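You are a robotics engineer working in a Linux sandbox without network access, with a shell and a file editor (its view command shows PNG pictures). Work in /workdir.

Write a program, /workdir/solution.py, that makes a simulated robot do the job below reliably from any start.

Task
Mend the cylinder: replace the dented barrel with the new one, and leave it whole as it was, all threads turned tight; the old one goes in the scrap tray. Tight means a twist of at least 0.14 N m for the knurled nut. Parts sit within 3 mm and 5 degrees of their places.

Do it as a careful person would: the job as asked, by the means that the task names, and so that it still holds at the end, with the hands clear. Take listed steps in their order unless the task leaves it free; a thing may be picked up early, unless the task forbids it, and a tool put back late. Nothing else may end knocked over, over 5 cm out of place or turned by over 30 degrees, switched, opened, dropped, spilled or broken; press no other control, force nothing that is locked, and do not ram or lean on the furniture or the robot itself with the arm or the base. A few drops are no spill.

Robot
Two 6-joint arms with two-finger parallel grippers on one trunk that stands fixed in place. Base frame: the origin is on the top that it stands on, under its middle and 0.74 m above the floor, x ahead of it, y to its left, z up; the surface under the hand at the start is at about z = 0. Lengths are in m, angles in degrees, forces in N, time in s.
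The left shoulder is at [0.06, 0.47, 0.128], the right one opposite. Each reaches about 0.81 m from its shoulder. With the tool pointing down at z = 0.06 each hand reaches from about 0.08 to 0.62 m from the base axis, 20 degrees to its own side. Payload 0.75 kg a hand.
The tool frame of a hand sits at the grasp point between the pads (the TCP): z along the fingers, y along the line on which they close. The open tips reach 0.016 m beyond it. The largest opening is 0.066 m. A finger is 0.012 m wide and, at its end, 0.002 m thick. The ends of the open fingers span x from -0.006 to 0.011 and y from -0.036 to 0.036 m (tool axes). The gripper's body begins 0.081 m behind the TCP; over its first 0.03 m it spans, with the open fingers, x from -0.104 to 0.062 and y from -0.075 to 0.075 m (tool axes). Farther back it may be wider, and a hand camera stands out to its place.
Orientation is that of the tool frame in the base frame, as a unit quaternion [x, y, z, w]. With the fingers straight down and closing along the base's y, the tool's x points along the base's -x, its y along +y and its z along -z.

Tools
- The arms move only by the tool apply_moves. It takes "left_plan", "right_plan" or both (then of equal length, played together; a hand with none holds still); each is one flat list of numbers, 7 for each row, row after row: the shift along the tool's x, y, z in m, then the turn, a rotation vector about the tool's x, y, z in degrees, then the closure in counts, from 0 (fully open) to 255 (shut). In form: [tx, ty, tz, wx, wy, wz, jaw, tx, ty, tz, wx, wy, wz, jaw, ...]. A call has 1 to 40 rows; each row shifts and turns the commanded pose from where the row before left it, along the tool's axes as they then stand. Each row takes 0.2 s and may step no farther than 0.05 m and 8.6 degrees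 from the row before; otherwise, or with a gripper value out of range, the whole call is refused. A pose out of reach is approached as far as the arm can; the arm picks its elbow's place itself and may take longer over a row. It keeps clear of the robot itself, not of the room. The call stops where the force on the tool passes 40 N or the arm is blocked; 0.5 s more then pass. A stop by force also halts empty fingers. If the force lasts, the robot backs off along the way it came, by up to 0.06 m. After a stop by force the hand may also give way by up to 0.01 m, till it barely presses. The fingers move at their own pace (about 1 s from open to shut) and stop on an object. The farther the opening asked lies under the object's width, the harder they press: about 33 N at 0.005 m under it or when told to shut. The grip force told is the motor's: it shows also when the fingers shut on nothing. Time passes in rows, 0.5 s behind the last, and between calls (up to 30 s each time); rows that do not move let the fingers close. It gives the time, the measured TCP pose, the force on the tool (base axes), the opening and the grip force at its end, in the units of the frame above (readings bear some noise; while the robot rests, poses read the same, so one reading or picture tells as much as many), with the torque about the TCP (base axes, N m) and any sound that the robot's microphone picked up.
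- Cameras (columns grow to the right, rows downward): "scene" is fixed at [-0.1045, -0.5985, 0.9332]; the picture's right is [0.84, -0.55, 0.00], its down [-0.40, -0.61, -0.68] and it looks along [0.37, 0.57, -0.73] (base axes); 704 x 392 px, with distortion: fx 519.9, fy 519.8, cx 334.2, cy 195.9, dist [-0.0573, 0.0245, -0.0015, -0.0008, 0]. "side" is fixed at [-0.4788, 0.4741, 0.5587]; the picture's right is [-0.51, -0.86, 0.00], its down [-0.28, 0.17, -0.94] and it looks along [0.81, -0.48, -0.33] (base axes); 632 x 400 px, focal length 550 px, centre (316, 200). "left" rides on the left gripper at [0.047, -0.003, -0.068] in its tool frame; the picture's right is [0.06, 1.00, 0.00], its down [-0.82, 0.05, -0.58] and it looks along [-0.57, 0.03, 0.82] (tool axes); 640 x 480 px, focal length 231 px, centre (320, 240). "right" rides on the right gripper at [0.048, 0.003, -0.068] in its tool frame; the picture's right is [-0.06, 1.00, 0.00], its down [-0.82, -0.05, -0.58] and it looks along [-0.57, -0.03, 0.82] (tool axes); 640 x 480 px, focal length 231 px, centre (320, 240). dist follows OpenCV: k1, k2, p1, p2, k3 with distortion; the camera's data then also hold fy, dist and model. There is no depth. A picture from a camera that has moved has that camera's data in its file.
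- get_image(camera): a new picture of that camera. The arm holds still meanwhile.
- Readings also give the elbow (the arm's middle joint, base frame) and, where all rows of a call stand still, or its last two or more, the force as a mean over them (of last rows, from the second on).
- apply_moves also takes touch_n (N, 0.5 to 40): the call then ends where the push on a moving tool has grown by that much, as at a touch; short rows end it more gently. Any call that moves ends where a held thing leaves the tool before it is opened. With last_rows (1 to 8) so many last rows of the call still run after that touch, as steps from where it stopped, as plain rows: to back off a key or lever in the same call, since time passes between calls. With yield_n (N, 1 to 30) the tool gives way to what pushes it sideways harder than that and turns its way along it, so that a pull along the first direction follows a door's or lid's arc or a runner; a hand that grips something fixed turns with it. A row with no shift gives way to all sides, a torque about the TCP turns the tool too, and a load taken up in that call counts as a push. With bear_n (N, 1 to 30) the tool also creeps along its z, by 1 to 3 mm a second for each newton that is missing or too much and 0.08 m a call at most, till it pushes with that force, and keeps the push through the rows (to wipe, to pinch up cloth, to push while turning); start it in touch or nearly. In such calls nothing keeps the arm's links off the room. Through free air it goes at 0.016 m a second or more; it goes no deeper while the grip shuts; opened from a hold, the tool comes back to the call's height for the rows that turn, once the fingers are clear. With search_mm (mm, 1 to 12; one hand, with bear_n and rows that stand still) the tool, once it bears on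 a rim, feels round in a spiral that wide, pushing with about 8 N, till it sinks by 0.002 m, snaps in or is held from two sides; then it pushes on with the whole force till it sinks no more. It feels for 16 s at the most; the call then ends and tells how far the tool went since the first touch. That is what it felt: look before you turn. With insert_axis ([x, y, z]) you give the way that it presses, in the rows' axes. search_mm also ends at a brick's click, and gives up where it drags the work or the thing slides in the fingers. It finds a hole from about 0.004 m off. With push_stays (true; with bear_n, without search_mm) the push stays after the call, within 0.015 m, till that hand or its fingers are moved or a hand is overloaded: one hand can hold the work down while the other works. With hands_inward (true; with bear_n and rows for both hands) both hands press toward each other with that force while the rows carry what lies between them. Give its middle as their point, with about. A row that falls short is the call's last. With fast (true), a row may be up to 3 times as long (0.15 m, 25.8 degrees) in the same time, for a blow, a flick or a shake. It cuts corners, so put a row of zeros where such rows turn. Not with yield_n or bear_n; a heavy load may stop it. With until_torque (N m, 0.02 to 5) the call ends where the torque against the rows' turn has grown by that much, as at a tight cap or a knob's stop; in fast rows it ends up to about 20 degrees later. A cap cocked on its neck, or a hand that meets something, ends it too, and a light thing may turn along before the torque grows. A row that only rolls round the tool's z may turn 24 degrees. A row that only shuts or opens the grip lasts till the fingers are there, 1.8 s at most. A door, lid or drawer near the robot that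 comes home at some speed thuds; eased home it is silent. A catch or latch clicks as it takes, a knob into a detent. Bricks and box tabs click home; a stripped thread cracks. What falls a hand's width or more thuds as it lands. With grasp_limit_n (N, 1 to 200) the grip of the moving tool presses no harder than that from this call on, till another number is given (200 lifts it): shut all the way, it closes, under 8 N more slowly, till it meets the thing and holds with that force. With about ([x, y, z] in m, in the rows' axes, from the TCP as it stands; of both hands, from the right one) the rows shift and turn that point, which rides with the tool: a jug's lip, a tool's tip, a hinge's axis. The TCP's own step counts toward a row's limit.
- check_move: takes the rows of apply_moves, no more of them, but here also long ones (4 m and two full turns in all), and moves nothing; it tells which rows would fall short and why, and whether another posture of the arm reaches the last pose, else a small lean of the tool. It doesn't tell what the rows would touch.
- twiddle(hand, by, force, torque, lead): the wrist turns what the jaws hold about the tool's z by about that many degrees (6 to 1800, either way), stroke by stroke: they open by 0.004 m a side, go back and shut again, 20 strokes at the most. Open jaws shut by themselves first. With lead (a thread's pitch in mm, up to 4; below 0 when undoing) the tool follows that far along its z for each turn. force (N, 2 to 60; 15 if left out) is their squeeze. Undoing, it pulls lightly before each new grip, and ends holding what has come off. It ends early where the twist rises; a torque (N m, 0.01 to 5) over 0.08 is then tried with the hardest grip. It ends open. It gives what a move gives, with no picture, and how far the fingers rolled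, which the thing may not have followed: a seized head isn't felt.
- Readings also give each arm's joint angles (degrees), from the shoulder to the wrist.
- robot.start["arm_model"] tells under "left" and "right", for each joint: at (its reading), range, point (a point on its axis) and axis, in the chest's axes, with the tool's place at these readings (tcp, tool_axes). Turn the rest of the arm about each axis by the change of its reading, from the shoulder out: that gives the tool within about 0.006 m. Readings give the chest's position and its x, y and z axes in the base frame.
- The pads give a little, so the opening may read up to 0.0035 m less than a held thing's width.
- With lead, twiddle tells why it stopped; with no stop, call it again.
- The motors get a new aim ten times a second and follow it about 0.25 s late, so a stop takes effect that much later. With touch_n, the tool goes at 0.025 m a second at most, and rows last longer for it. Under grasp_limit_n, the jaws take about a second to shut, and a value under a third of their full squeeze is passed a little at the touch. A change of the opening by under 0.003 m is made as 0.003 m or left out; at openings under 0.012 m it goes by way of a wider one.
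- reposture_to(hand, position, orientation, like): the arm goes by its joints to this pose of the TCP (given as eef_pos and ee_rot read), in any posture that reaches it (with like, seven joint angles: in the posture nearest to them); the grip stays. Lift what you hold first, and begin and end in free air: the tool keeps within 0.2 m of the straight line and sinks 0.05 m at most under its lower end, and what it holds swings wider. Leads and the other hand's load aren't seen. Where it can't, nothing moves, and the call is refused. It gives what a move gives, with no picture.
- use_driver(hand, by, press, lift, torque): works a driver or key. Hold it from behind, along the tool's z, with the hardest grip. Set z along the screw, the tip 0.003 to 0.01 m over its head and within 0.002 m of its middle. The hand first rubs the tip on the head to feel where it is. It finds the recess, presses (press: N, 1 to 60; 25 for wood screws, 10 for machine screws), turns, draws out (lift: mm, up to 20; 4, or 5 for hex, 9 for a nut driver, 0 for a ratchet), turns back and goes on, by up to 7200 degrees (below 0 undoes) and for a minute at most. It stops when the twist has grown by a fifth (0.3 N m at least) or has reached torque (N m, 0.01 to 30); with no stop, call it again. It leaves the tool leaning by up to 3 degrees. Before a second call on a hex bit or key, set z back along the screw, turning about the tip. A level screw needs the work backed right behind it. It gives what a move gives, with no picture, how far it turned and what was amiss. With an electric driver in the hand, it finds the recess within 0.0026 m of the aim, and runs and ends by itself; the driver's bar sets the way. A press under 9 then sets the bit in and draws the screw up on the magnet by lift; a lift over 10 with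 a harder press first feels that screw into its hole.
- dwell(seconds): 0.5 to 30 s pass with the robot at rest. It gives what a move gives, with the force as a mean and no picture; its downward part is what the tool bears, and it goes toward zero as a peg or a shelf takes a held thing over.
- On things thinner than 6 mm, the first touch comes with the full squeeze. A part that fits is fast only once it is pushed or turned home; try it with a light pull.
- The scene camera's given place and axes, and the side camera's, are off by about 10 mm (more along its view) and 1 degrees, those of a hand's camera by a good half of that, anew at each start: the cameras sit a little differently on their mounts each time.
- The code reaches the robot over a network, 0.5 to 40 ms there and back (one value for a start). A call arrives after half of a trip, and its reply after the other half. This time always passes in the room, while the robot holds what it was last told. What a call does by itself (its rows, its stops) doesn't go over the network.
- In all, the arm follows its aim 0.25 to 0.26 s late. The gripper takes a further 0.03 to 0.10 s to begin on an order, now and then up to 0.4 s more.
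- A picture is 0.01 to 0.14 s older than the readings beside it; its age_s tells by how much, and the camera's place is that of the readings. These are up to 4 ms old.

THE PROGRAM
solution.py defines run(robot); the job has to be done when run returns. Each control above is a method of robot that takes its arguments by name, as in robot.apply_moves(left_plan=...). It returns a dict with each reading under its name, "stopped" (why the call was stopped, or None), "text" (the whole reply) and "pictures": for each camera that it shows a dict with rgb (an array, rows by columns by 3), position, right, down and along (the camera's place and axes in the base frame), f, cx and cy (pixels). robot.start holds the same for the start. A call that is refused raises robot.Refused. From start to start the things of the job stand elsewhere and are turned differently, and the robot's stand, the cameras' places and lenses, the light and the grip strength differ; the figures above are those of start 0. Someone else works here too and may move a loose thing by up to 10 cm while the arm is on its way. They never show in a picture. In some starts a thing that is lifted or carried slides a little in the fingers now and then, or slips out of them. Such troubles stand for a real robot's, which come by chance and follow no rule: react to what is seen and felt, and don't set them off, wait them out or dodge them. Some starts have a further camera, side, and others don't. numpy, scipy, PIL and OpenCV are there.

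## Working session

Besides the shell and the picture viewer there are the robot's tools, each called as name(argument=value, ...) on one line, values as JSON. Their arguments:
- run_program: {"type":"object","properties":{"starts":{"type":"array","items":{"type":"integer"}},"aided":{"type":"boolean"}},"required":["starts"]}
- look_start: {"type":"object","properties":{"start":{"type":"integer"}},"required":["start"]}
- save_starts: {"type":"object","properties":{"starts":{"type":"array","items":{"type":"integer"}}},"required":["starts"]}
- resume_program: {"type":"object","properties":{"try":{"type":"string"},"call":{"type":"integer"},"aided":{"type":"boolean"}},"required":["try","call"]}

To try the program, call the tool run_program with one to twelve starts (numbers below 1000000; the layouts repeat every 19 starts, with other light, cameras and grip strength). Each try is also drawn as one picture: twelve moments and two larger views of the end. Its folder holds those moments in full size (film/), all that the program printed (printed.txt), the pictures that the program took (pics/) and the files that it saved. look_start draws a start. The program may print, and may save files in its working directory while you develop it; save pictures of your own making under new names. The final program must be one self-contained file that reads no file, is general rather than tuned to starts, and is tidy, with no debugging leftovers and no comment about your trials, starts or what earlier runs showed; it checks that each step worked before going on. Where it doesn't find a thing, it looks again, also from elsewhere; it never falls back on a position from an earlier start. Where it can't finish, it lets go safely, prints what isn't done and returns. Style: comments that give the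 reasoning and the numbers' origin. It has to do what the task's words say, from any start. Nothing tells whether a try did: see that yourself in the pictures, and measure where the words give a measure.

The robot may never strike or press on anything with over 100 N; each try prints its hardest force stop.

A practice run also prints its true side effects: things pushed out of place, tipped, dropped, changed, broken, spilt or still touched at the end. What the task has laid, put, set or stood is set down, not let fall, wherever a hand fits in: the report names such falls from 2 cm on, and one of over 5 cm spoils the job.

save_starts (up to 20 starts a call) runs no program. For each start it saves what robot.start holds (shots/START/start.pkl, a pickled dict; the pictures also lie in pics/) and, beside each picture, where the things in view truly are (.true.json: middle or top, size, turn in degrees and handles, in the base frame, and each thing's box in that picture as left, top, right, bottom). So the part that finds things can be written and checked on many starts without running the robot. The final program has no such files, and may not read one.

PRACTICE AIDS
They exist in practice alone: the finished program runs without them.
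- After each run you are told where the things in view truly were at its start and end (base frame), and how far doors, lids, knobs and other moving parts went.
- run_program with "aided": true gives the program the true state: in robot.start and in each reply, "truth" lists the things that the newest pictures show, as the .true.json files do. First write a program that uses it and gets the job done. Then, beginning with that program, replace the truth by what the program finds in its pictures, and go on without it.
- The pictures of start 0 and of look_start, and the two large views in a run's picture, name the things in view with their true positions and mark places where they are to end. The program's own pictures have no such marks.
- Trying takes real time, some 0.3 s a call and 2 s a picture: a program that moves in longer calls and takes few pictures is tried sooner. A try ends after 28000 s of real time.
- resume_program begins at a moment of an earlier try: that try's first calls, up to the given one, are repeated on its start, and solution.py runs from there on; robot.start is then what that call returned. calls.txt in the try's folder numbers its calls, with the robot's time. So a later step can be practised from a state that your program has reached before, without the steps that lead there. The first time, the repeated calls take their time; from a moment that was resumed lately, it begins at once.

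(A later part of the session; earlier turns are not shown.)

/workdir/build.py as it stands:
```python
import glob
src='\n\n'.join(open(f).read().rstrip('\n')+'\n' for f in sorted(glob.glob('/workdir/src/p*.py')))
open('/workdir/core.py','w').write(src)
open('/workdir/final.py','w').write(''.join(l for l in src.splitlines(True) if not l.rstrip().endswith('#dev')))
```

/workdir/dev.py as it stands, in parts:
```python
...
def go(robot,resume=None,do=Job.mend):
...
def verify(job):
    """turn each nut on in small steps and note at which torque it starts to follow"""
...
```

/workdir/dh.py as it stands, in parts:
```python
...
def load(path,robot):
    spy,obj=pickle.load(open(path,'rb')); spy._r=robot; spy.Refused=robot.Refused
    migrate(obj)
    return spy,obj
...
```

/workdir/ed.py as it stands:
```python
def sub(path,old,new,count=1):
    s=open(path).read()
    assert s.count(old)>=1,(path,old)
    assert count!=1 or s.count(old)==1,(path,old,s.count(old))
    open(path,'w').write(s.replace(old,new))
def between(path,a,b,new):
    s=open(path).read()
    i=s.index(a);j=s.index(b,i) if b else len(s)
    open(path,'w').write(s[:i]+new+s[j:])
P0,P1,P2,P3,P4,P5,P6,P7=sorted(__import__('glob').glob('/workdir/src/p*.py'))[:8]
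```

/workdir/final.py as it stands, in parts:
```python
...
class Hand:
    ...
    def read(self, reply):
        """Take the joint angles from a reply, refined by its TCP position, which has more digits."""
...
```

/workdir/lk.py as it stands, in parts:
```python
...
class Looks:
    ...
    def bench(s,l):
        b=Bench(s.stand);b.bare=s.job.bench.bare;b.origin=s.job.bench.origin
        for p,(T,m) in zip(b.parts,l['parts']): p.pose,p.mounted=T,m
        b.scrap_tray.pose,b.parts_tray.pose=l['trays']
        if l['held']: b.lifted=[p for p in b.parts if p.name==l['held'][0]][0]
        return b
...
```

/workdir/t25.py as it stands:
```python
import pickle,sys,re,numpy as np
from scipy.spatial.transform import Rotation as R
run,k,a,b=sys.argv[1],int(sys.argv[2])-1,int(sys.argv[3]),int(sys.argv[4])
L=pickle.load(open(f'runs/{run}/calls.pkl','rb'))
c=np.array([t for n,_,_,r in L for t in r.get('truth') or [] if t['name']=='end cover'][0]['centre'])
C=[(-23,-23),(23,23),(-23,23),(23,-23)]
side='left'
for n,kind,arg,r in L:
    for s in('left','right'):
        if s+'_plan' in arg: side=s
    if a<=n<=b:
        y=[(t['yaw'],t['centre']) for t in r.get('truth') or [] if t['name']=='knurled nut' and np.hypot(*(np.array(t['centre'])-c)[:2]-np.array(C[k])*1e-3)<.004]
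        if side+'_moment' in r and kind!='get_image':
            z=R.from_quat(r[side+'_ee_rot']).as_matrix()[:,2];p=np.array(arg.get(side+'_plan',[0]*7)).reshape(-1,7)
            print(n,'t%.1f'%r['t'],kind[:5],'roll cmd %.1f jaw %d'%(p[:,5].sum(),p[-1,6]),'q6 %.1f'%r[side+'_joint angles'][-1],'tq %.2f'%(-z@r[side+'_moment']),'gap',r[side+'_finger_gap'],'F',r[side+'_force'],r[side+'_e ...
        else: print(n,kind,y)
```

```bash
cd /workdir; python3 t25.py 042_start142 1 700 716 | cut -c1-200; echo; python3 t25.py 042_start142 1 786 808 | cut -c1-200; grep VERIFY runs/042_start142/log.txt | cut -c1-200
```

```text
700 t1247.2 apply roll cmd 0.1 jaw 128 q6 -19.4 tq -0.03 gap 0.0324 F [-1.0, -1.1, 3.1] [0.2164, 0.1065, 0.2] [(-14.0, [0.212, 0.102, 0.17])]
701 t1248.4 apply roll cmd -0.3 jaw 128 q6 -19.4 tq -0.01 gap 0.0324 F [3.2, -7.1, 2.5] [0.2171, 0.1066, 0.1977] [(-14.0, [0.212, 0.102, 0.17])]
702 t1249.5 apply roll cmd -0.1 jaw 128 q6 -18.9 tq -0.02 gap 0.0324 F [0.4, -1.8, 3.2] [0.216, 0.1058, 0.1895] [(-14.0, [0.212, 0.102, 0.17])]
703 t1250.4 apply roll cmd 0.2 jaw 128 q6 -19.0 tq 0.00 gap 0.0324 F [-0.4, -1.6, 4.0] [0.217, 0.1067, 0.185] [(-14.0, [0.212, 0.102, 0.17])]
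704 t1251.6 apply roll cmd 0.4 jaw 128 q6 -19.1 tq -0.02 gap 0.0324 F [1.1, -3.5, 3.1] [0.2166, 0.1065, 0.1806] [(-14.0, [0.212, 0.102, 0.17])]
705 t1252.9 apply roll cmd -39.2 jaw 128 q6 19.8 tq -0.03 gap 0.0324 F [2.2, -3.7, 2.0] [0.2168, 0.1066, 0.1797] [(-14.0, [0.212, 0.102, 0.17])]
706 t1254.0 apply roll cmd 0.0 jaw 255 q6 19.8 tq -0.04 gap 0.0209 F [1.3, -1.5, 0.0] [0.2167, 0.1066, 0.1797] [(-14.0, [0.212, 0.102, 0.17])]
707 t1255.1 apply roll cmd 6.0 jaw 255 q6 14.7 tq 0.14 gap 0.0204 F [0.8, -4.0, 3.5] [0.2166, 0.1066, 0.1796] [(-14.0, [0.212, 0.102, 0.17])]
708 t1256.3 apply roll cmd 3.0 jaw 255 q6 11.8 tq 0.13 gap 0.0204 F [1.3, -1.0, 1.9] [0.2166, 0.1067, 0.1796] [(-14.0, [0.212, 0.102, 0.17])]
709 t1257.4 apply roll cmd 3.0 jaw 255 q6 8.8 tq 0.18 gap 0.0204 F [-1.0, 0.7, 0.3] [0.2165, 0.1068, 0.1796] [(-14.0, [0.212, 0.102, 0.17])]
710 t1258.5 apply roll cmd 3.0 jaw 255 q6 6.5 tq 0.29 gap 0.0204 F [-0.8, 0.3, 0.3] [0.2163, 0.107, 0.1796] [(-15.0, [0.212, 0.102, 0.17])]
711 t1259.6 apply roll cmd 3.0 jaw 255 q6 3.4 tq 0.32 gap 0.0204 F [-0.9, 2.1, 1.8] [0.216, 0.1072, 0.1794] [(-15.0, [0.212, 0.102, 0.17])]
712 t1260.9 apply roll cmd 3.0 jaw 255 q6 0.9 tq 0.36 gap 0.0204 F [0.8, -1.6, 6.6] [0.2159, 0.1074, 0.1793] [(-15.0, [0.212, 0.102, 0.17])]
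713 t1262.0 apply roll cmd 0.0 jaw 128 q6 -0.8 tq 0.00 gap 0.0324 F [0.6, -1.4, 1.6] [0.2157, 0.1072, 0.1792] [(-16.0, [0.212, 0.102, 0.17])]
714 t1263.5 apply roll cmd -0.5 jaw 128 q6 -0.8 tq 0.02 gap 0.0324 F [-0.7, 0.5, -4.4] [0.2157, 0.108, 0.2055] [(-16.0, [0.212, 0.102, 0.17])]
715 get_image [(-16.0, [0.212, 0.102, 0.17])]
716 t1264.8 apply roll cmd -0.1 jaw 128 q6 -0.8 tq 0.01 gap 0.0324 F [-0.3, 1.1, -3.9] [0.2155, 0.1088, 0.2113] [(-16.0, [0.212, 0.102, 0.17])]

786 get_image [(-16.0, [0.212, 0.102, 0.17])]
787 t1364.6 apply roll cmd 0.2 jaw 128 q6 22.6 tq -0.02 gap 0.0324 F [0.6, -1.9, 0.3] [0.2166, 0.1069, 0.2069] [(-16.0, [0.212, 0.102, 0.17])]
788 t1365.7 apply roll cmd -0.3 jaw 128 q6 22.6 tq 0.02 gap 0.0324 F [2.4, -5.6, 3.0] [0.2169, 0.106, 0.2025] [(-16.0, [0.212, 0.102, 0.17])]
789 t1366.8 apply roll cmd -0.1 jaw 128 q6 22.9 tq 0.01 gap 0.0324 F [-0.2, -1.6, 3.0] [0.2167, 0.106, 0.1963] [(-16.0, [0.212, 0.102, 0.17])]
790 t1368.0 apply roll cmd 0.1 jaw 128 q6 22.9 tq -0.01 gap 0.0324 F [3.5, -8.8, 3.3] [0.2165, 0.1065, 0.1922] [(-16.0, [0.212, 0.102, 0.17])]
791 t1369.1 apply roll cmd 0.2 jaw 128 q6 22.9 tq -0.01 gap 0.0324 F [-0.1, -1.7, 3.6] [0.2163, 0.1073, 0.1863] [(-16.0, [0.212, 0.102, 0.17])]
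792 t1370.2 apply roll cmd -0.1 jaw 128 q6 22.9 tq 0.01 gap 0.0324 F [0.3, -2.1, 3.4] [0.2167, 0.1066, 0.1806] [(-16.0, [0.212, 0.102, 0.17])]
793 t1371.3 apply roll cmd -7.1 jaw 128 q6 29.5 tq -0.06 gap 0.0324 F [-0.2, -0.4, 2.1] [0.2169, 0.1065, 0.1789] [(-16.0, [0.212, 0.102, 0.17])]
794 t1373.1 apply roll cmd 10.0 jaw 128 q6 20.6 tq 0.02 gap 0.0324 F [-0.3, -1.5, 1.8] [0.2174, 0.1066, 0.1776] [(-16.0, [0.212, 0.102, 0.17])]
795 t1374.2 apply roll cmd 3.0 jaw 128 q6 17.2 tq 0.01 gap 0.0324 F [-0.7, 1.5, 0.1] [0.2168, 0.1066, 0.1772] [(-16.0, [0.212, 0.102, 0.17])]
796 t1375.3 apply roll cmd 3.0 jaw 128 q6 14.5 tq 0.04 gap 0.0324 F [-0.1, 0.4, 1.3] [0.2174, 0.1068, 0.1771] [(-16.0, [0.212, 0.102, 0.17])]
797 t1376.4 apply roll cmd 3.0 jaw 128 q6 11.4 tq -0.01 gap 0.0324 F [0.4, -0.9, 2.8] [0.217, 0.1067, 0.1769] [(-16.0, [0.212, 0.102, 0.17])]
798 t1377.6 apply roll cmd 3.0 jaw 128 q6 8.2 tq -0.00 gap 0.0324 F [-0.2, -0.5, 0.9] [0.217, 0.1068, 0.1767] [(-16.0, [0.212, 0.102, 0.17])]
799 t1378.9 apply roll cmd 0.0 jaw 255 q6 8.1 tq 0.01 gap 0.0204 F [-1.5, 0.8, 3.3] [0.2163, 0.1062, 0.1768] [(-16.0, [0.212, 0.102, 0.17])]
800 get_image [(-16.0, [0.212, 0.102, 0.17])]
801 t1380.0 apply roll cmd 3.0 jaw 255 q6 5.8 tq 0.11 gap 0.0202 F [-1.4, 2.0, 1.3] [0.2163, 0.1063, 0.1768] [(-17.0, [0.212, 0.102, 0.17])]
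802 get_image [(-17.0, [0.212, 0.102, 0.17])]
803 t1381.2 apply roll cmd 3.0 jaw 255 q6 2.9 tq 0.06 gap 0.0202 F [-1.0, 2.6, 0.0] [0.2163, 0.1063, 0.1768] [(-20.0, [0.212, 0.102, 0.17])]
804 get_image [(-20.0, [0.212, 0.102, 0.17])]
805 t1382.3 apply roll cmd 0.0 jaw 128 q6 1.9 tq -0.00 gap 0.0319 F [-1.3, -1.4, 4.4] [0.2134, 0.1053, 0.1769] [(-20.0, [0.212, 0.102, 0.17])]
806 t1383.9 apply roll cmd 0.0 jaw 128 q6 1.8 tq -0.01 gap 0.0322 F [-0.9, -0.1, -4.4] [0.2142, 0.1075, 0.2054] [(-20.0, [0.212, 0.102, 0.17])]
807 get_image [(-20.0, [0.212, 0.102, 0.17])]
808 t1385.1 apply roll cmd -0.1 jaw 128 q6 1.7 tq 0.05 gap 0.0322 F [-0.7, 0.3, -4.8] [0.2142, 0.1079, 0.213] [(-20.0, [0.212, 0.102, 0.17])]
804 t1381 VERIFY nut 1 idle 0.010 0.11/1 0.06/4
850 t1417 VERIFY nut 2 idle 0.011 0.32/0 0.32/1 0.28/1 0.27/1 0.24/2 0.24/2 0.17/2 0.10/2 0.17/2 0.22/2 0.30/3 0.36/3 0.36/4
894 t1452 VERIFY nut 3 idle 0.011 0.26/0 0.24/0 0.21/1 0.19/1 0.12/1 0.10/1 0.16/1 0.25/1 0.35/2 0.42/2 0.39/3 0.38/4
947 t1494 VERIFY nut 4 idle 0.020 0.26/0 0.26/0 0.20/1 0.20/1 0.16/1 0.15/1 0.11/1 0.21/1 0.29/1 0.31/2 0.33/2 0.29/3 0.29/3 0.23/3 0.19/3 0.12/3
```

```bash
cd /workdir; cat > solution.py <<'E'
import sys; sys.path.insert(0,'/workdir')
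import dev
def test(job):
    nut=job.bench.nuts[0];job.bench.nuts=[nut]
    for grip in (.0245,.0235):
        nut.grip=grip;dev.verify(job)
def run(robot):
    dev.go(robot,resume='/workdir/runs/042_start142/step16.pkl',do=test)
E
python3 - <<'E'
from dh import *
print(pickle.load(open('runs/042_start142/step16.pkl','rb'))[0].n)
E
sed -n 783,785p runs/042_start142/calls.txt | cut -c1-100
```

```text
782
783 1357.4 s apply_moves
784 1362.6 s apply_moves
785 1363.5 s apply_moves
```

resume_program(try="042_start142", call=782, aided=true)

```text
start 142: the program ran to its end; ended at 1439 s after 104 calls; force stops 0; side effects: none; picture: runs/043_start142/film.png
truly, at the start (base frame, m): new barrel middle [0.322, 0.047, 0.035], turned -112.0 degrees; end cover middle [0.235, 0.125, 0.149], turned -90.0 degrees; knurled nut middle [0.212, 0.148, 0.17], turned -90.0 degrees; knurled nut middle [0.258, 0.148, 0.17], turned -90.0 degrees; knurled nut middle [0.212, 0.102, 0.17], turned -90.0 degrees; knurled nut middle [0.258, 0.102, 0.17], turned -90.0 degrees; dented barrel middle [0.235, 0.125, 0.105], turned -90.0 degrees; scrap tray top [0.162, -0.163, 0.004], turned -82.0 degrees; leaflet middle [0.504, 0.21, 0.133], turned -88.0 degrees; blue parts tray middle [0.255, 0.445, 0.008], turned -90.0 degrees
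truly, at the end (base frame, m): new barrel middle [0.235, 0.125, 0.105], turned -124.0 degrees; end cover middle [0.235, 0.124, 0.148], turned -90.0 degrees; knurled nut middle [0.212, 0.148, 0.17], turned 27.0 degrees; knurled nut middle [0.258, 0.148, 0.17], turned 28.0 degrees; knurled nut middle [0.212, 0.102, 0.17], turned -23.0 degrees; knurled nut middle [0.258, 0.102, 0.17], turned 30.0 degrees; dented barrel middle [0.162, -0.165, 0.039], turned -22.0 degrees; scrap tray top [0.162, -0.163, 0.004], turned -82.0 degrees; leaflet middle [0.504, 0.21, 0.133], turned -88.0 degrees; scrap tray middle [0.162, -0.163, 0.018], turned -82.0 degrees; blue parts tray middle [0.255, 0.445, 0.008], turned -90.0 degrees
```

```bash
cd /workdir; grep -E "VERIFY" runs/043_start142/log.txt | cut -c1-200
```

```text
831 t1396 VERIFY nut 1 idle 0.017 0.23/0 0.38/0 0.44/0 0.40/1 0.34/1 0.35/2 0.16/2 0.28/2 0.24/2 0.14/2 0.11/2 0.19/2 0.26/3 0.30/3 0.29/3 0.24/3
883 t1436 VERIFY nut 1 idle 0.003 0.15/0 0.25/0 0.32/1 0.40/1 0.41/2 0.34/2 0.33/2 0.29/3 0.23/3 0.23/3 0.32/3 0.15/3 0.19/3 0.22/3 0.27/3 0.33/4
```

```bash
cd /workdir; python3 build.py; cp final.py solution.py; cp -r src src_044; cp final.py final_044.py; head -12 solution.py; grep -nE "#dev|open\(|pickle|truth|import " solution.py; python3 -m pyflakes solution.py 2>&1 | head; wc solution.py; awk 'length>150' solution.py | wc -l
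```

```text
import math
from contextlib import suppress

import cv2
import numpy as np
from scipy import linalg, ndimage
from scipy.spatial.transform import Rotation

MM = 0.001
UP = np.array([0.0, 0.0, 1.0])


1:import math
2:from contextlib import suppress
4:import cv2
5:import numpy as np
6:from scipy import linalg, ndimage
7:from scipy.spatial.transform import Rotation
python3.13: No module named pyflakes
  1990  13242 101799 solution.py
0
```

run_program(starts=[200,201,202,203,204,205,206,207,208,209,210,211])

```text
start 200: the program ran to its end; ended at 1424 s after 850 calls; force stops 0; side effects: none; picture: runs/044_start200/film.png
truly, at the start (base frame, m): new barrel middle [0.327, 0.123, 0.035], turned -169.0 degrees; end cover middle [0.235, 0.025, 0.149], turned -90.0 degrees; knurled nut middle [0.212, 0.048, 0.17], turned -90.0 degrees; knurled nut middle [0.258, 0.048, 0.17], turned -90.0 degrees; knurled nut middle [0.212, 0.002, 0.17], turned -90.0 degrees; knurled nut middle [0.258, 0.002, 0.17], turned -90.0 degrees; dented barrel middle [0.235, 0.025, 0.105], turned -90.0 degrees; scrap tray top [0.154, -0.158, 0.004], turned -109.0 degrees; blue parts tray middle [0.255, 0.345, 0.008], turned -90.0 degrees; leaflet middle [0.589, 0.136, 0.133], turned -91.0 degrees; scrap tray middle [0.154, -0.158, 0.018], turned -109.0 degrees
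truly, at the end (base frame, m): new barrel middle [0.235, 0.025, 0.105], turned 164.0 degrees; end cover middle [0.235, 0.025, 0.148], turned -90.0 degrees; knurled nut middle [0.212, 0.048, 0.17], turned 27.0 degrees; knurled nut middle [0.258, 0.048, 0.17], turned 33.0 degrees; knurled nut middle [0.212, 0.002, 0.17], turned 37.0 degrees; knurled nut middle [0.258, 0.002, 0.17], turned 27.0 degrees; dented barrel middle [0.157, -0.156, 0.039], turned -110.0 degrees; scrap tray top [0.154, -0.158, 0.004], turned -110.0 degrees; blue parts tray middle [0.255, 0.345, 0.008], turned -90.0 degrees
The new barrel is in, all four nuts are tight, and the dented barrel is in the scrap tray.

start 201: the program ran to its end; ended at 1498 s after 864 calls; force stops 0; side effects: none; picture: runs/044_start201/film.png
truly, at the start (base frame, m): new barrel middle [0.33, 0.116, 0.035], turned -7.0 degrees; end cover middle [0.235, 0.025, 0.149], turned -90.0 degrees; knurled nut middle [0.212, 0.048, 0.17], turned -90.0 degrees; knurled nut middle [0.258, 0.048, 0.17], turned -90.0 degrees; knurled nut middle [0.212, 0.002, 0.17], turned -90.0 degrees; knurled nut middle [0.258, 0.002, 0.17], turned -90.0 degrees; dented barrel middle [0.235, 0.025, 0.105], turned -90.0 degrees; scrap tray top [0.275, -0.236, 0.004], turned -59.0 degrees; scrap tray middle [0.275, -0.236, 0.018], turned -59.0 degrees; leaflet middle [0.556, 0.068, 0.133], turned -89.0 degrees; blue parts tray middle [0.255, 0.345, 0.008], turned -90.0 degrees
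truly, at the end (base frame, m): new barrel middle [0.235, 0.025, 0.105], turned -28.0 degrees; end cover middle [0.235, 0.024, 0.148], turned -90.0 degrees; knurled nut middle [0.212, 0.048, 0.17], turned -30.0 degrees; knurled nut middle [0.258, 0.048, 0.17], turned 115.0 degrees; knurled nut middle [0.212, 0.002, 0.17], turned 23.0 degrees; knurled nut middle [0.258, 0.002, 0.17], turned -31.0 degrees; dented barrel middle [0.274, -0.238, 0.039], turned -131.0 degrees; scrap tray top [0.275, -0.236, 0.004], turned -59.0 degrees; blue parts tray middle [0.256, 0.345, 0.008], turned -90.0 degrees; scrap tray middle [0.275, -0.236, 0.018], turned -59.0 degrees
the nut 2 is not where it was; looking again
The new barrel is in, all four nuts are tight, and the dented barrel is in the scrap tray.

start 202: the program ran to its end; ended at 1491 s after 880 calls; force stops 0; side effects: none; picture: runs/044_start202/film.png
truly, at the start (base frame, m): new barrel middle [0.333, 0.11, 0.035], turned -66.0 degrees; end cover middle [0.235, 0.125, 0.149], turned -90.0 degrees; knurled nut middle [0.212, 0.148, 0.17], turned -90.0 degrees; knurled nut middle [0.258, 0.148, 0.17], turned -90.0 degrees; knurled nut middle [0.212, 0.102, 0.17], turned -90.0 degrees; knurled nut middle [0.258, 0.102, 0.17], turned -90.0 degrees; dented barrel middle [0.235, 0.125, 0.105], turned -90.0 degrees; scrap tray top [0.225, -0.17, 0.004], turned -97.0 degrees; blue parts tray middle [0.255, 0.445, 0.008], turned -90.0 degrees; leaflet middle [0.552, 0.024, 0.133], turned -80.0 degrees; scrap tray middle [0.225, -0.17, 0.018], turned -97.0 degrees
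truly, at the end (base frame, m): new barrel middle [0.235, 0.125, 0.105], turned -123.0 degrees; end cover middle [0.236, 0.124, 0.148], turned -90.0 degrees; knurled nut middle [0.212, 0.148, 0.17], turned 63.0 degrees; knurled nut middle [0.258, 0.148, 0.17], turned 39.0 degrees; knurled nut middle [0.212, 0.102, 0.17], turned -27.0 degrees; knurled nut middle [0.258, 0.102, 0.17], turned -24.0 degrees; dented barrel middle [0.23, -0.175, 0.039], turned -4.0 degrees; scrap tray top [0.225, -0.17, 0.004], turned -97.0 degrees; blue parts tray middle [0.256, 0.445, 0.008], turned -90.0 degrees; scrap tray middle [0.225, -0.17, 0.018], turned -97.0 degrees
stopped in row 7 (left hand): the held thing left the tool; the commanded pose is now the measured one; looking again
the nut 3 is not where it was; looking again
The new barrel is in, all four nuts are tight, and the dented barrel is in the scrap tray.

start 203: the program ran to its end; ended at 1415 s after 849 calls; force stops 0; side effects: none; picture: runs/044_start203/film.png
truly, at the start (base frame, m): new barrel middle [0.089, 0.168, 0.035], turned 77.0 degrees; end cover middle [0.235, 0.075, 0.149], turned -90.0 degrees; knurled nut middle [0.212, 0.098, 0.17], turned -90.0 degrees; knurled nut middle [0.258, 0.098, 0.17], turned -90.0 degrees; knurled nut middle [0.212, 0.052, 0.17], turned -90.0 degrees; knurled nut middle [0.258, 0.052, 0.17], turned -90.0 degrees; dented barrel middle [0.235, 0.075, 0.105], turned -90.0 degrees; scrap tray top [0.136, -0.129, 0.004], turned -90.0 degrees; leaflet middle [0.516, 0.134, 0.133], turned -89.0 degrees; blue parts tray middle [0.255, 0.395, 0.008], turned -90.0 degrees
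truly, at the end (base frame, m): new barrel middle [0.235, 0.075, 0.105], turned 125.0 degrees; end cover middle [0.235, 0.075, 0.148], turned -90.0 degrees; knurled nut middle [0.212, 0.098, 0.17], turned 46.0 degrees; knurled nut middle [0.258, 0.098, 0.17], turned -26.0 degrees; knurled nut middle [0.212, 0.052, 0.17], turned 21.0 degrees; knurled nut middle [0.258, 0.052, 0.17], turned 26.0 degrees; dented barrel middle [0.135, -0.128, 0.039], turned -114.0 degrees; scrap tray top [0.136, -0.129, 0.004], turned -90.0 degrees; blue parts tray middle [0.255, 0.395, 0.008], turned -90.0 degrees
the new barrel is not where it was; looking again
The new barrel is in, all four nuts are tight, and the dented barrel is in the scrap tray.

start 204: the program ran to its end; ended at 1430 s after 850 calls; force stops 0; side effects: none; picture: runs/044_start204/film.png
truly, at the start (base frame, m): new barrel middle [0.097, 0.154, 0.035], turned -128.0 degrees; end cover middle [0.235, 0.125, 0.149], turned -90.0 degrees; knurled nut middle [0.212, 0.148, 0.17], turned -90.0 degrees; knurled nut middle [0.258, 0.148, 0.17], turned -90.0 degrees; knurled nut middle [0.212, 0.102, 0.17], turned -90.0 degrees; knurled nut middle [0.258, 0.102, 0.17], turned -90.0 degrees; dented barrel middle [0.235, 0.125, 0.105], turned -90.0 degrees; scrap tray top [0.163, -0.111, 0.004], turned -89.0 degrees; blue parts tray middle [0.255, 0.445, 0.008], turned -90.0 degrees
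truly, at the end (base frame, m): new barrel middle [0.235, 0.125, 0.105], turned -73.0 degrees; end cover middle [0.235, 0.125, 0.148], turned -90.0 degrees; knurled nut middle [0.212, 0.148, 0.17], turned 33.0 degrees; knurled nut middle [0.258, 0.148, 0.17], turned 34.0 degrees; knurled nut middle [0.212, 0.102, 0.17], turned 20.0 degrees; knurled nut middle [0.258, 0.102, 0.17], turned -30.0 degrees; dented barrel middle [0.164, -0.111, 0.039], turned -113.0 degrees; scrap tray top [0.163, -0.111, 0.004], turned -89.0 degrees; blue parts tray middle [0.255, 0.445, 0.008], turned -90.0 degrees
The new barrel is in, all four nuts are tight, and the dented barrel is in the scrap tray.

start 205: the program ran to its end; ended at 1413 s after 827 calls; force stops 0; side effects: none; picture: runs/044_start205/film.png
truly, at the start (base frame, m): new barrel middle [0.299, -0.003, 0.035], turned -100.0 degrees; end cover middle [0.165, 0.075, 0.149], turned 90.0 degrees; knurled nut middle [0.188, 0.052, 0.17], turned 90.0 degrees; knurled nut middle [0.142, 0.052, 0.17], turned 90.0 degrees; knurled nut middle [0.188, 0.098, 0.17], turned 90.0 degrees; knurled nut middle [0.142, 0.098, 0.17], turned 90.0 degrees; dented barrel middle [0.165, 0.075, 0.105], turned 90.0 degrees; scrap tray top [0.265, 0.226, 0.004], turned 126.0 degrees; scrap tray middle [0.265, 0.226, 0.018], turned 126.0 degrees; blue parts tray middle [0.145, -0.245, 0.008], turned 90.0 degrees
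truly, at the end (base frame, m): new barrel middle [0.165, 0.075, 0.105], turned -127.0 degrees; end cover middle [0.165, 0.075, 0.148], turned 89.0 degrees; knurled nut middle [0.188, 0.052, 0.17], turned -173.0 degrees; knurled nut middle [0.142, 0.052, 0.17], turned -143.0 degrees; knurled nut middle [0.188, 0.098, 0.17], turned -163.0 degrees; knurled nut middle [0.142, 0.098, 0.17], turned -94.0 degrees; dented barrel middle [0.265, 0.225, 0.039], turned 129.0 degrees; scrap tray top [0.265, 0.226, 0.004], turned 126.0 degrees; scrap tray middle [0.265, 0.226, 0.018], turned 126.0 degrees; blue parts tray middle [0.145, -0.245, 0.008], turned 90.0 degrees
The new barrel is in, all four nuts are tight, and the dented barrel is in the scrap tray.

start 206: the program ran to its end; ended at 1404 s after 815 calls; force stops 0; side effects: none; picture: runs/044_start206/film.png
truly, at the start (base frame, m): new barrel middle [0.277, 0.306, 0.035], turned -84.0 degrees; end cover middle [0.235, 0.125, 0.149], turned -90.0 degrees; knurled nut middle [0.212, 0.148, 0.17], turned -90.0 degrees; knurled nut middle [0.258, 0.148, 0.17], turned -90.0 degrees; knurled nut middle [0.212, 0.102, 0.17], turned -90.0 degrees; knurled nut middle [0.258, 0.102, 0.17], turned -90.0 degrees; dented barrel middle [0.235, 0.125, 0.105], turned -90.0 degrees; scrap tray top [0.162, -0.131, 0.004], turned -104.0 degrees; blue parts tray middle [0.255, 0.445, 0.008], turned -90.0 degrees
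truly, at the end (base frame, m): new barrel middle [0.235, 0.125, 0.105], turned -138.0 degrees; end cover middle [0.235, 0.125, 0.148], turned -90.0 degrees; knurled nut middle [0.212, 0.148, 0.17], turned -3.0 degrees; knurled nut middle [0.258, 0.148, 0.17], turned 34.0 degrees; knurled nut middle [0.212, 0.102, 0.17], turned 12.0 degrees; knurled nut middle [0.258, 0.102, 0.17], turned 37.0 degrees; dented barrel middle [0.169, -0.131, 0.039], turned -99.0 degrees; scrap tray top [0.162, -0.131, 0.004], turned -104.0 degrees; blue parts tray middle [0.256, 0.445, 0.008], turned -90.0 degrees
the nut 3 is not where it was; looking again
The new barrel is in, all four nuts are tight, and the dented barrel is in the scrap tray.

start 207: the program ran to its end; ended at 1447 s after 851 calls; force stops 0; side effects: none; picture: runs/044_start207/film.png
truly, at the start (base frame, m): new barrel middle [0.222, 0.113, 0.035], turned 136.0 degrees; end cover middle [0.185, -0.025, 0.149], turned -90.0 degrees; knurled nut middle [0.162, -0.002, 0.17], turned -90.0 degrees; knurled nut middle [0.208, -0.002, 0.17], turned -90.0 degrees; knurled nut middle [0.162, -0.048, 0.17], turned -90.0 degrees; knurled nut middle [0.208, -0.048, 0.17], turned -90.0 degrees; dented barrel middle [0.185, -0.025, 0.105], turned -90.0 degrees; scrap tray top [0.185, -0.199, 0.004], turned -102.0 degrees; scrap tray middle [0.185, -0.199, 0.018], turned -102.0 degrees; blue parts tray middle [0.205, 0.295, 0.008], turned -90.0 degrees; leaflet middle [0.464, 0.043, 0.133], turned -108.0 degrees
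truly, at the end (base frame, m): new barrel middle [0.185, -0.025, 0.105], turned 112.0 degrees; end cover middle [0.185, -0.025, 0.148], turned -90.0 degrees; knurled nut middle [0.162, -0.002, 0.17], turned -9.0 degrees; knurled nut middle [0.208, -0.002, 0.17], turned 29.0 degrees; knurled nut middle [0.162, -0.048, 0.17], turned 95.0 degrees; knurled nut middle [0.208, -0.048, 0.17], turned 33.0 degrees; dented barrel middle [0.186, -0.2, 0.039], turned -113.0 degrees; blue parts tray middle [0.205, 0.295, 0.008], turned -90.0 degrees; scrap tray middle [0.185, -0.199, 0.018], turned -102.0 degrees
The new barrel is in, all four nuts are tight, and the dented barrel is in the scrap tray.

start 208: the program ran to its end; ended at 1432 s after 860 calls; force stops 0; side effects: none; picture: runs/044_start208/film.png
truly, at the start (base frame, m): new barrel middle [0.154, 0.081, 0.035], turned 99.0 degrees; end cover middle [0.235, 0.125, 0.149], turned -90.0 degrees; knurled nut middle [0.212, 0.148, 0.17], turned -90.0 degrees; knurled nut middle [0.258, 0.148, 0.17], turned -90.0 degrees; knurled nut middle [0.212, 0.102, 0.17], turned -90.0 degrees; knurled nut middle [0.258, 0.102, 0.17], turned -90.0 degrees; dented barrel middle [0.235, 0.125, 0.105], turned -90.0 degrees; scrap tray top [0.139, -0.108, 0.004], turned -92.0 degrees; leaflet middle [0.485, 0.219, 0.133], turned -78.0 degrees; blue parts tray middle [0.255, 0.445, 0.008], turned -90.0 degrees
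truly, at the end (base frame, m): new barrel middle [0.235, 0.125, 0.105], turned 40.0 degrees; end cover middle [0.235, 0.125, 0.148], turned -90.0 degrees; knurled nut middle [0.212, 0.148, 0.17], turned 10.0 degrees; knurled nut middle [0.258, 0.148, 0.17], turned 18.0 degrees; knurled nut middle [0.212, 0.102, 0.17], turned -33.0 degrees; knurled nut middle [0.258, 0.102, 0.17], turned -7.0 degrees; dented barrel middle [0.141, -0.106, 0.039], turned -125.0 degrees; scrap tray top [0.139, -0.108, 0.004], turned -92.0 degrees; blue parts tray middle [0.255, 0.445, 0.008], turned -90.0 degrees; leaflet middle [0.485, 0.219, 0.133], turned -78.0 degrees
The new barrel is in, all four nuts are tight, and the dented barrel is in the scrap tray.

start 209: the program ran to its end; ended at 1378 s after 817 calls; force stops 0; side effects: none; picture: runs/044_start209/film.png
truly, at the start (base frame, m): new barrel middle [0.325, 0.144, 0.035], turned -49.0 degrees; end cover middle [0.235, 0.075, 0.149], turned -90.0 degrees; knurled nut middle [0.212, 0.098, 0.17], turned -90.0 degrees; knurled nut middle [0.258, 0.098, 0.17], turned -90.0 degrees; knurled nut middle [0.212, 0.052, 0.17], turned -90.0 degrees; knurled nut middle [0.258, 0.052, 0.17], turned -90.0 degrees; dented barrel middle [0.235, 0.075, 0.105], turned -90.0 degrees; scrap tray top [0.319, -0.164, 0.004], turned -79.0 degrees; leaflet middle [0.513, 0.198, 0.133], turned -83.0 degrees; scrap tray middle [0.319, -0.164, 0.018], turned -79.0 degrees; blue parts tray middle [0.255, 0.395, 0.008], turned -90.0 degrees
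truly, at the end (base frame, m): new barrel middle [0.235, 0.074, 0.105], turned -136.0 degrees; end cover middle [0.235, 0.074, 0.148], turned -90.0 degrees; knurled nut middle [0.212, 0.098, 0.17], turned -39.0 degrees; knurled nut middle [0.258, 0.098, 0.17], turned 27.0 degrees; knurled nut middle [0.212, 0.052, 0.17], turned -14.0 degrees; knurled nut middle [0.258, 0.052, 0.17], turned 21.0 degrees; dented barrel middle [0.314, -0.165, 0.039], turned -174.0 degrees; scrap tray top [0.319, -0.164, 0.004], turned -79.0 degrees; blue parts tray middle [0.256, 0.395, 0.008], turned -90.0 degrees; leaflet middle [0.513, 0.198, 0.133], turned -83.0 degrees; scrap tray middle [0.319, -0.164, 0.018], turned -79.0 degrees
The new barrel is in, all four nuts are tight, and the dented barrel is in the scrap tray.

start 210: the program ran to its end; ended at 1419 s after 850 calls; force stops 0; side effects: none; picture: runs/044_start210/film.png
truly, at the start (base frame, m): new barrel middle [0.35, 0.018, 0.035], turned 38.0 degrees; end cover middle [0.235, 0.125, 0.149], turned -90.0 degrees; knurled nut middle [0.212, 0.148, 0.17], turned -90.0 degrees; knurled nut middle [0.258, 0.148, 0.17], turned -90.0 degrees; knurled nut middle [0.212, 0.102, 0.17], turned -90.0 degrees; knurled nut middle [0.258, 0.102, 0.17], turned -90.0 degrees; dented barrel middle [0.235, 0.125, 0.105], turned -90.0 degrees; scrap tray top [0.182, -0.144, 0.004], turned -91.0 degrees; leaflet middle [0.578, 0.113, 0.133], turned -74.0 degrees; blue parts tray middle [0.255, 0.445, 0.008], turned -90.0 degrees
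truly, at the end (base frame, m): new barrel middle [0.235, 0.125, 0.105], turned -13.0 degrees; end cover middle [0.236, 0.124, 0.148], turned -90.0 degrees; knurled nut middle [0.212, 0.148, 0.17], turned 34.0 degrees; knurled nut middle [0.258, 0.148, 0.17], turned 43.0 degrees; knurled nut middle [0.212, 0.102, 0.17], turned 25.0 degrees; knurled nut middle [0.258, 0.102, 0.17], turned -19.0 degrees; dented barrel middle [0.184, -0.148, 0.039], turned -88.0 degrees; scrap tray top [0.182, -0.144, 0.004], turned -91.0 degrees; blue parts tray middle [0.255, 0.445, 0.008], turned -90.0 degrees
the new barrel is not where it was; looking again
The new barrel is in, all four nuts are tight, and the dented barrel is in the scrap tray.

start 211: the program ran to its end; ended at 1418 s after 836 calls; force stops 0; side effects: none; picture: runs/044_start211/film.png
truly, at the start (base frame, m): new barrel middle [0.234, 0.165, 0.035], turned 92.0 degrees; end cover middle [0.235, 0.025, 0.149], turned -90.0 degrees; knurled nut middle [0.212, 0.048, 0.17], turned -90.0 degrees; knurled nut middle [0.258, 0.048, 0.17], turned -90.0 degrees; knurled nut middle [0.212, 0.002, 0.17], turned -90.0 degrees; knurled nut middle [0.258, 0.002, 0.17], turned -90.0 degrees; dented barrel middle [0.235, 0.025, 0.105], turned -90.0 degrees; scrap tray top [0.236, -0.212, 0.004], turned -100.0 degrees; scrap tray middle [0.236, -0.212, 0.018], turned -100.0 degrees; blue parts tray middle [0.255, 0.345, 0.008], turned -90.0 degrees; leaflet middle [0.577, 0.093, 0.133], turned -74.0 degrees
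truly, at the end (base frame, m): new barrel middle [0.235, 0.024, 0.105], turned 53.0 degrees; end cover middle [0.235, 0.024, 0.148], turned -90.0 degrees; knurled nut middle [0.212, 0.048, 0.17], turned -33.0 degrees; knurled nut middle [0.258, 0.048, 0.17], turned 25.0 degrees; knurled nut middle [0.212, 0.002, 0.17], turned 13.0 degrees; knurled nut middle [0.258, 0.002, 0.17], turned -2.0 degrees; dented barrel middle [0.237, -0.213, 0.039], turned -124.0 degrees; scrap tray top [0.236, -0.212, 0.004], turned -100.0 degrees; blue parts tray middle [0.256, 0.345, 0.008], turned -90.0 degrees; scrap tray middle [0.236, -0.212, 0.018], turned -100.0 degrees
The new barrel is in, all four nuts are tight, and the dented barrel is in the scrap tray.
```

View /workdir/runs/044_start202/film.png

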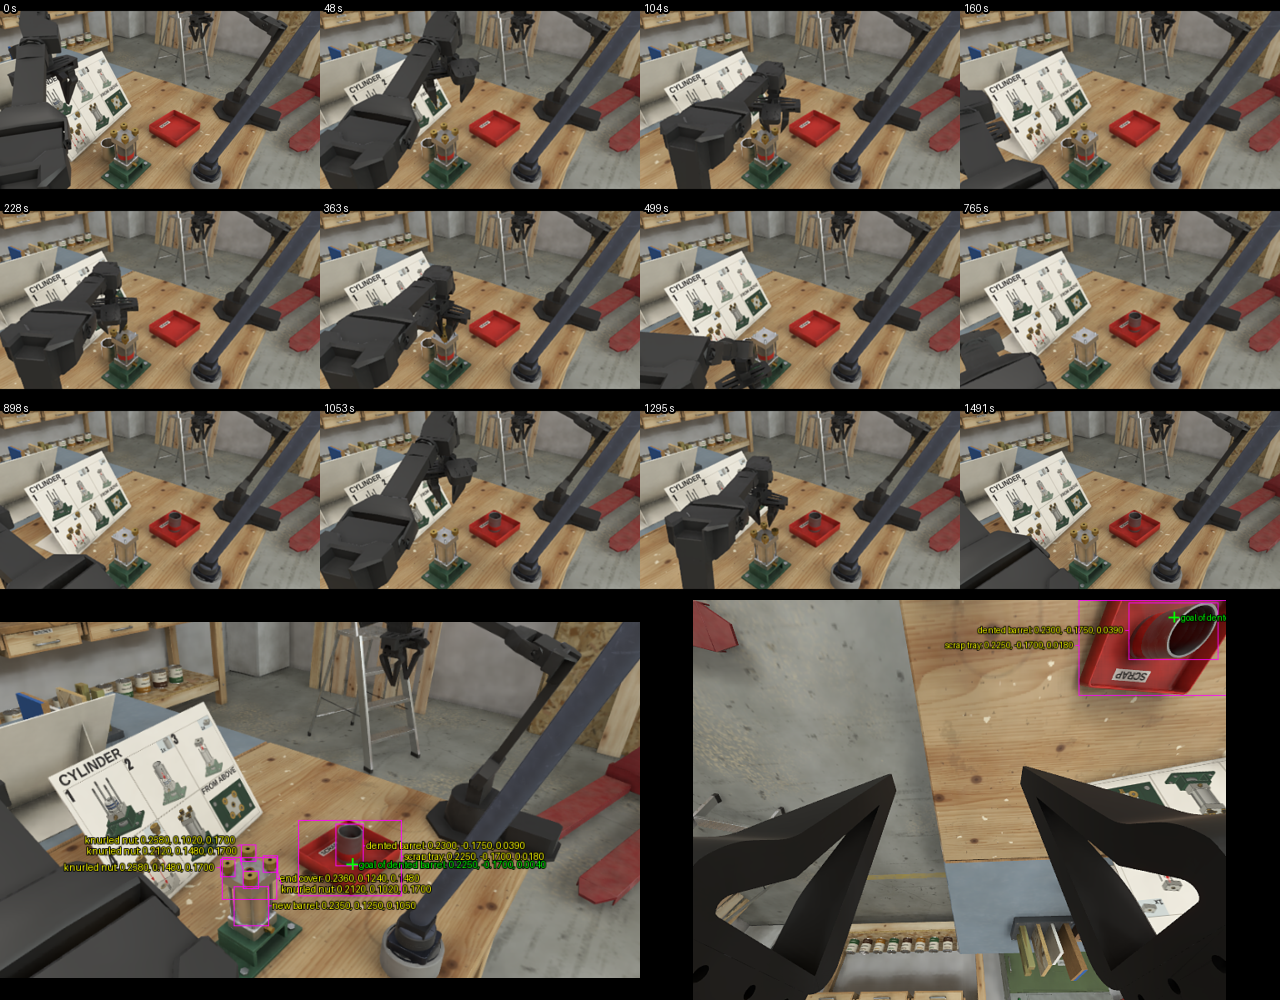

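```bash
cd /workdir; python3 - <<'E'
from ed import *
s=open(P0).read()
doc='''"""Mend the cylinder: nuts, cover and dented barrel come off, then the new barrel, the cover and the nuts go on.

The parts fit within a millimetre, while the motors' readings are off by many. So all is measured with the hand cameras:
edge models are fitted to their pictures, and the cylinder, which stands fixed, tells each hand where it truly is.
Every step is checked by sight, by the fingers' opening or by torque, and is tried again after a new look if it has failed.
"""
'''
if not s.startswith('"""'): open(P0,'w').write(doc+s)
E
python3 build.py; cp final.py solution.py; diff final_044.py solution.py; grep -nEi "(#|\"\"\").*(trial|\btry\b|tries|\bruns?\b|\bstarts?\b|test|layout|earlier|found that|turned out)" solution.py | cut -c1-190
python3 - <<'E'
import ast,re
src=open('/workdir/solution.py').read();t=ast.parse(src)
names=[n.name for n in ast.walk(t) if isinstance(n,(ast.FunctionDef,ast.ClassDef))]
for n in t.body:
    if isinstance(n,ast.Assign): names+=[x.id for tg in n.targets for x in ast.walk(tg) if isinstance(x,ast.Name)]
names+=[n.attr for n in ast.walk(t) if isinstance(n,ast.Attribute) and isinstance(n.ctx,ast.Store)]
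print('used once only:',[n for n in set(names) if len(re.findall(r'\b'+n+r'\b',src))<2])
E
```

```text
0a1,6
> """Mend the cylinder: nuts, cover and dented barrel come off, then the new barrel, the cover and the nuts go on.
> 
> The parts fit within a millimetre, while the motors' readings are off by many. So all is measured with the hand cameras:
> edge models are fitted to their pictures, and the cylinder, which stands fixed, tells each hand where it truly is.
> Every step is checked by sight, by the fingers' opening or by torque, and is tried again after a new look if it has failed.
> """
422:SLACK = np.radians([0.13, 1.05, 0.42, 0.1, 0.27, 0.17])  # half the dead band of each joint, from step tests
1876:            # A weak grip slips a little sooner; a long run of readings then makes up for the smaller margin.
1919:        """Try a step till it works, finding the part anew after each mishap."""
1966:        # The later nuts press the cover down and so take some load off the earlier ones.
used once only: []
```

```bash
cd /workdir; python3 - <<'E'
from ed import *
sub(P3,"# half the dead band of each joint, from step tests","# half the dead band that friction gives each joint")
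E
python3 build.py; cp final.py solution.py; cp final.py final_045.py; python3 -c "import solution"
```

```text
(no output)
```

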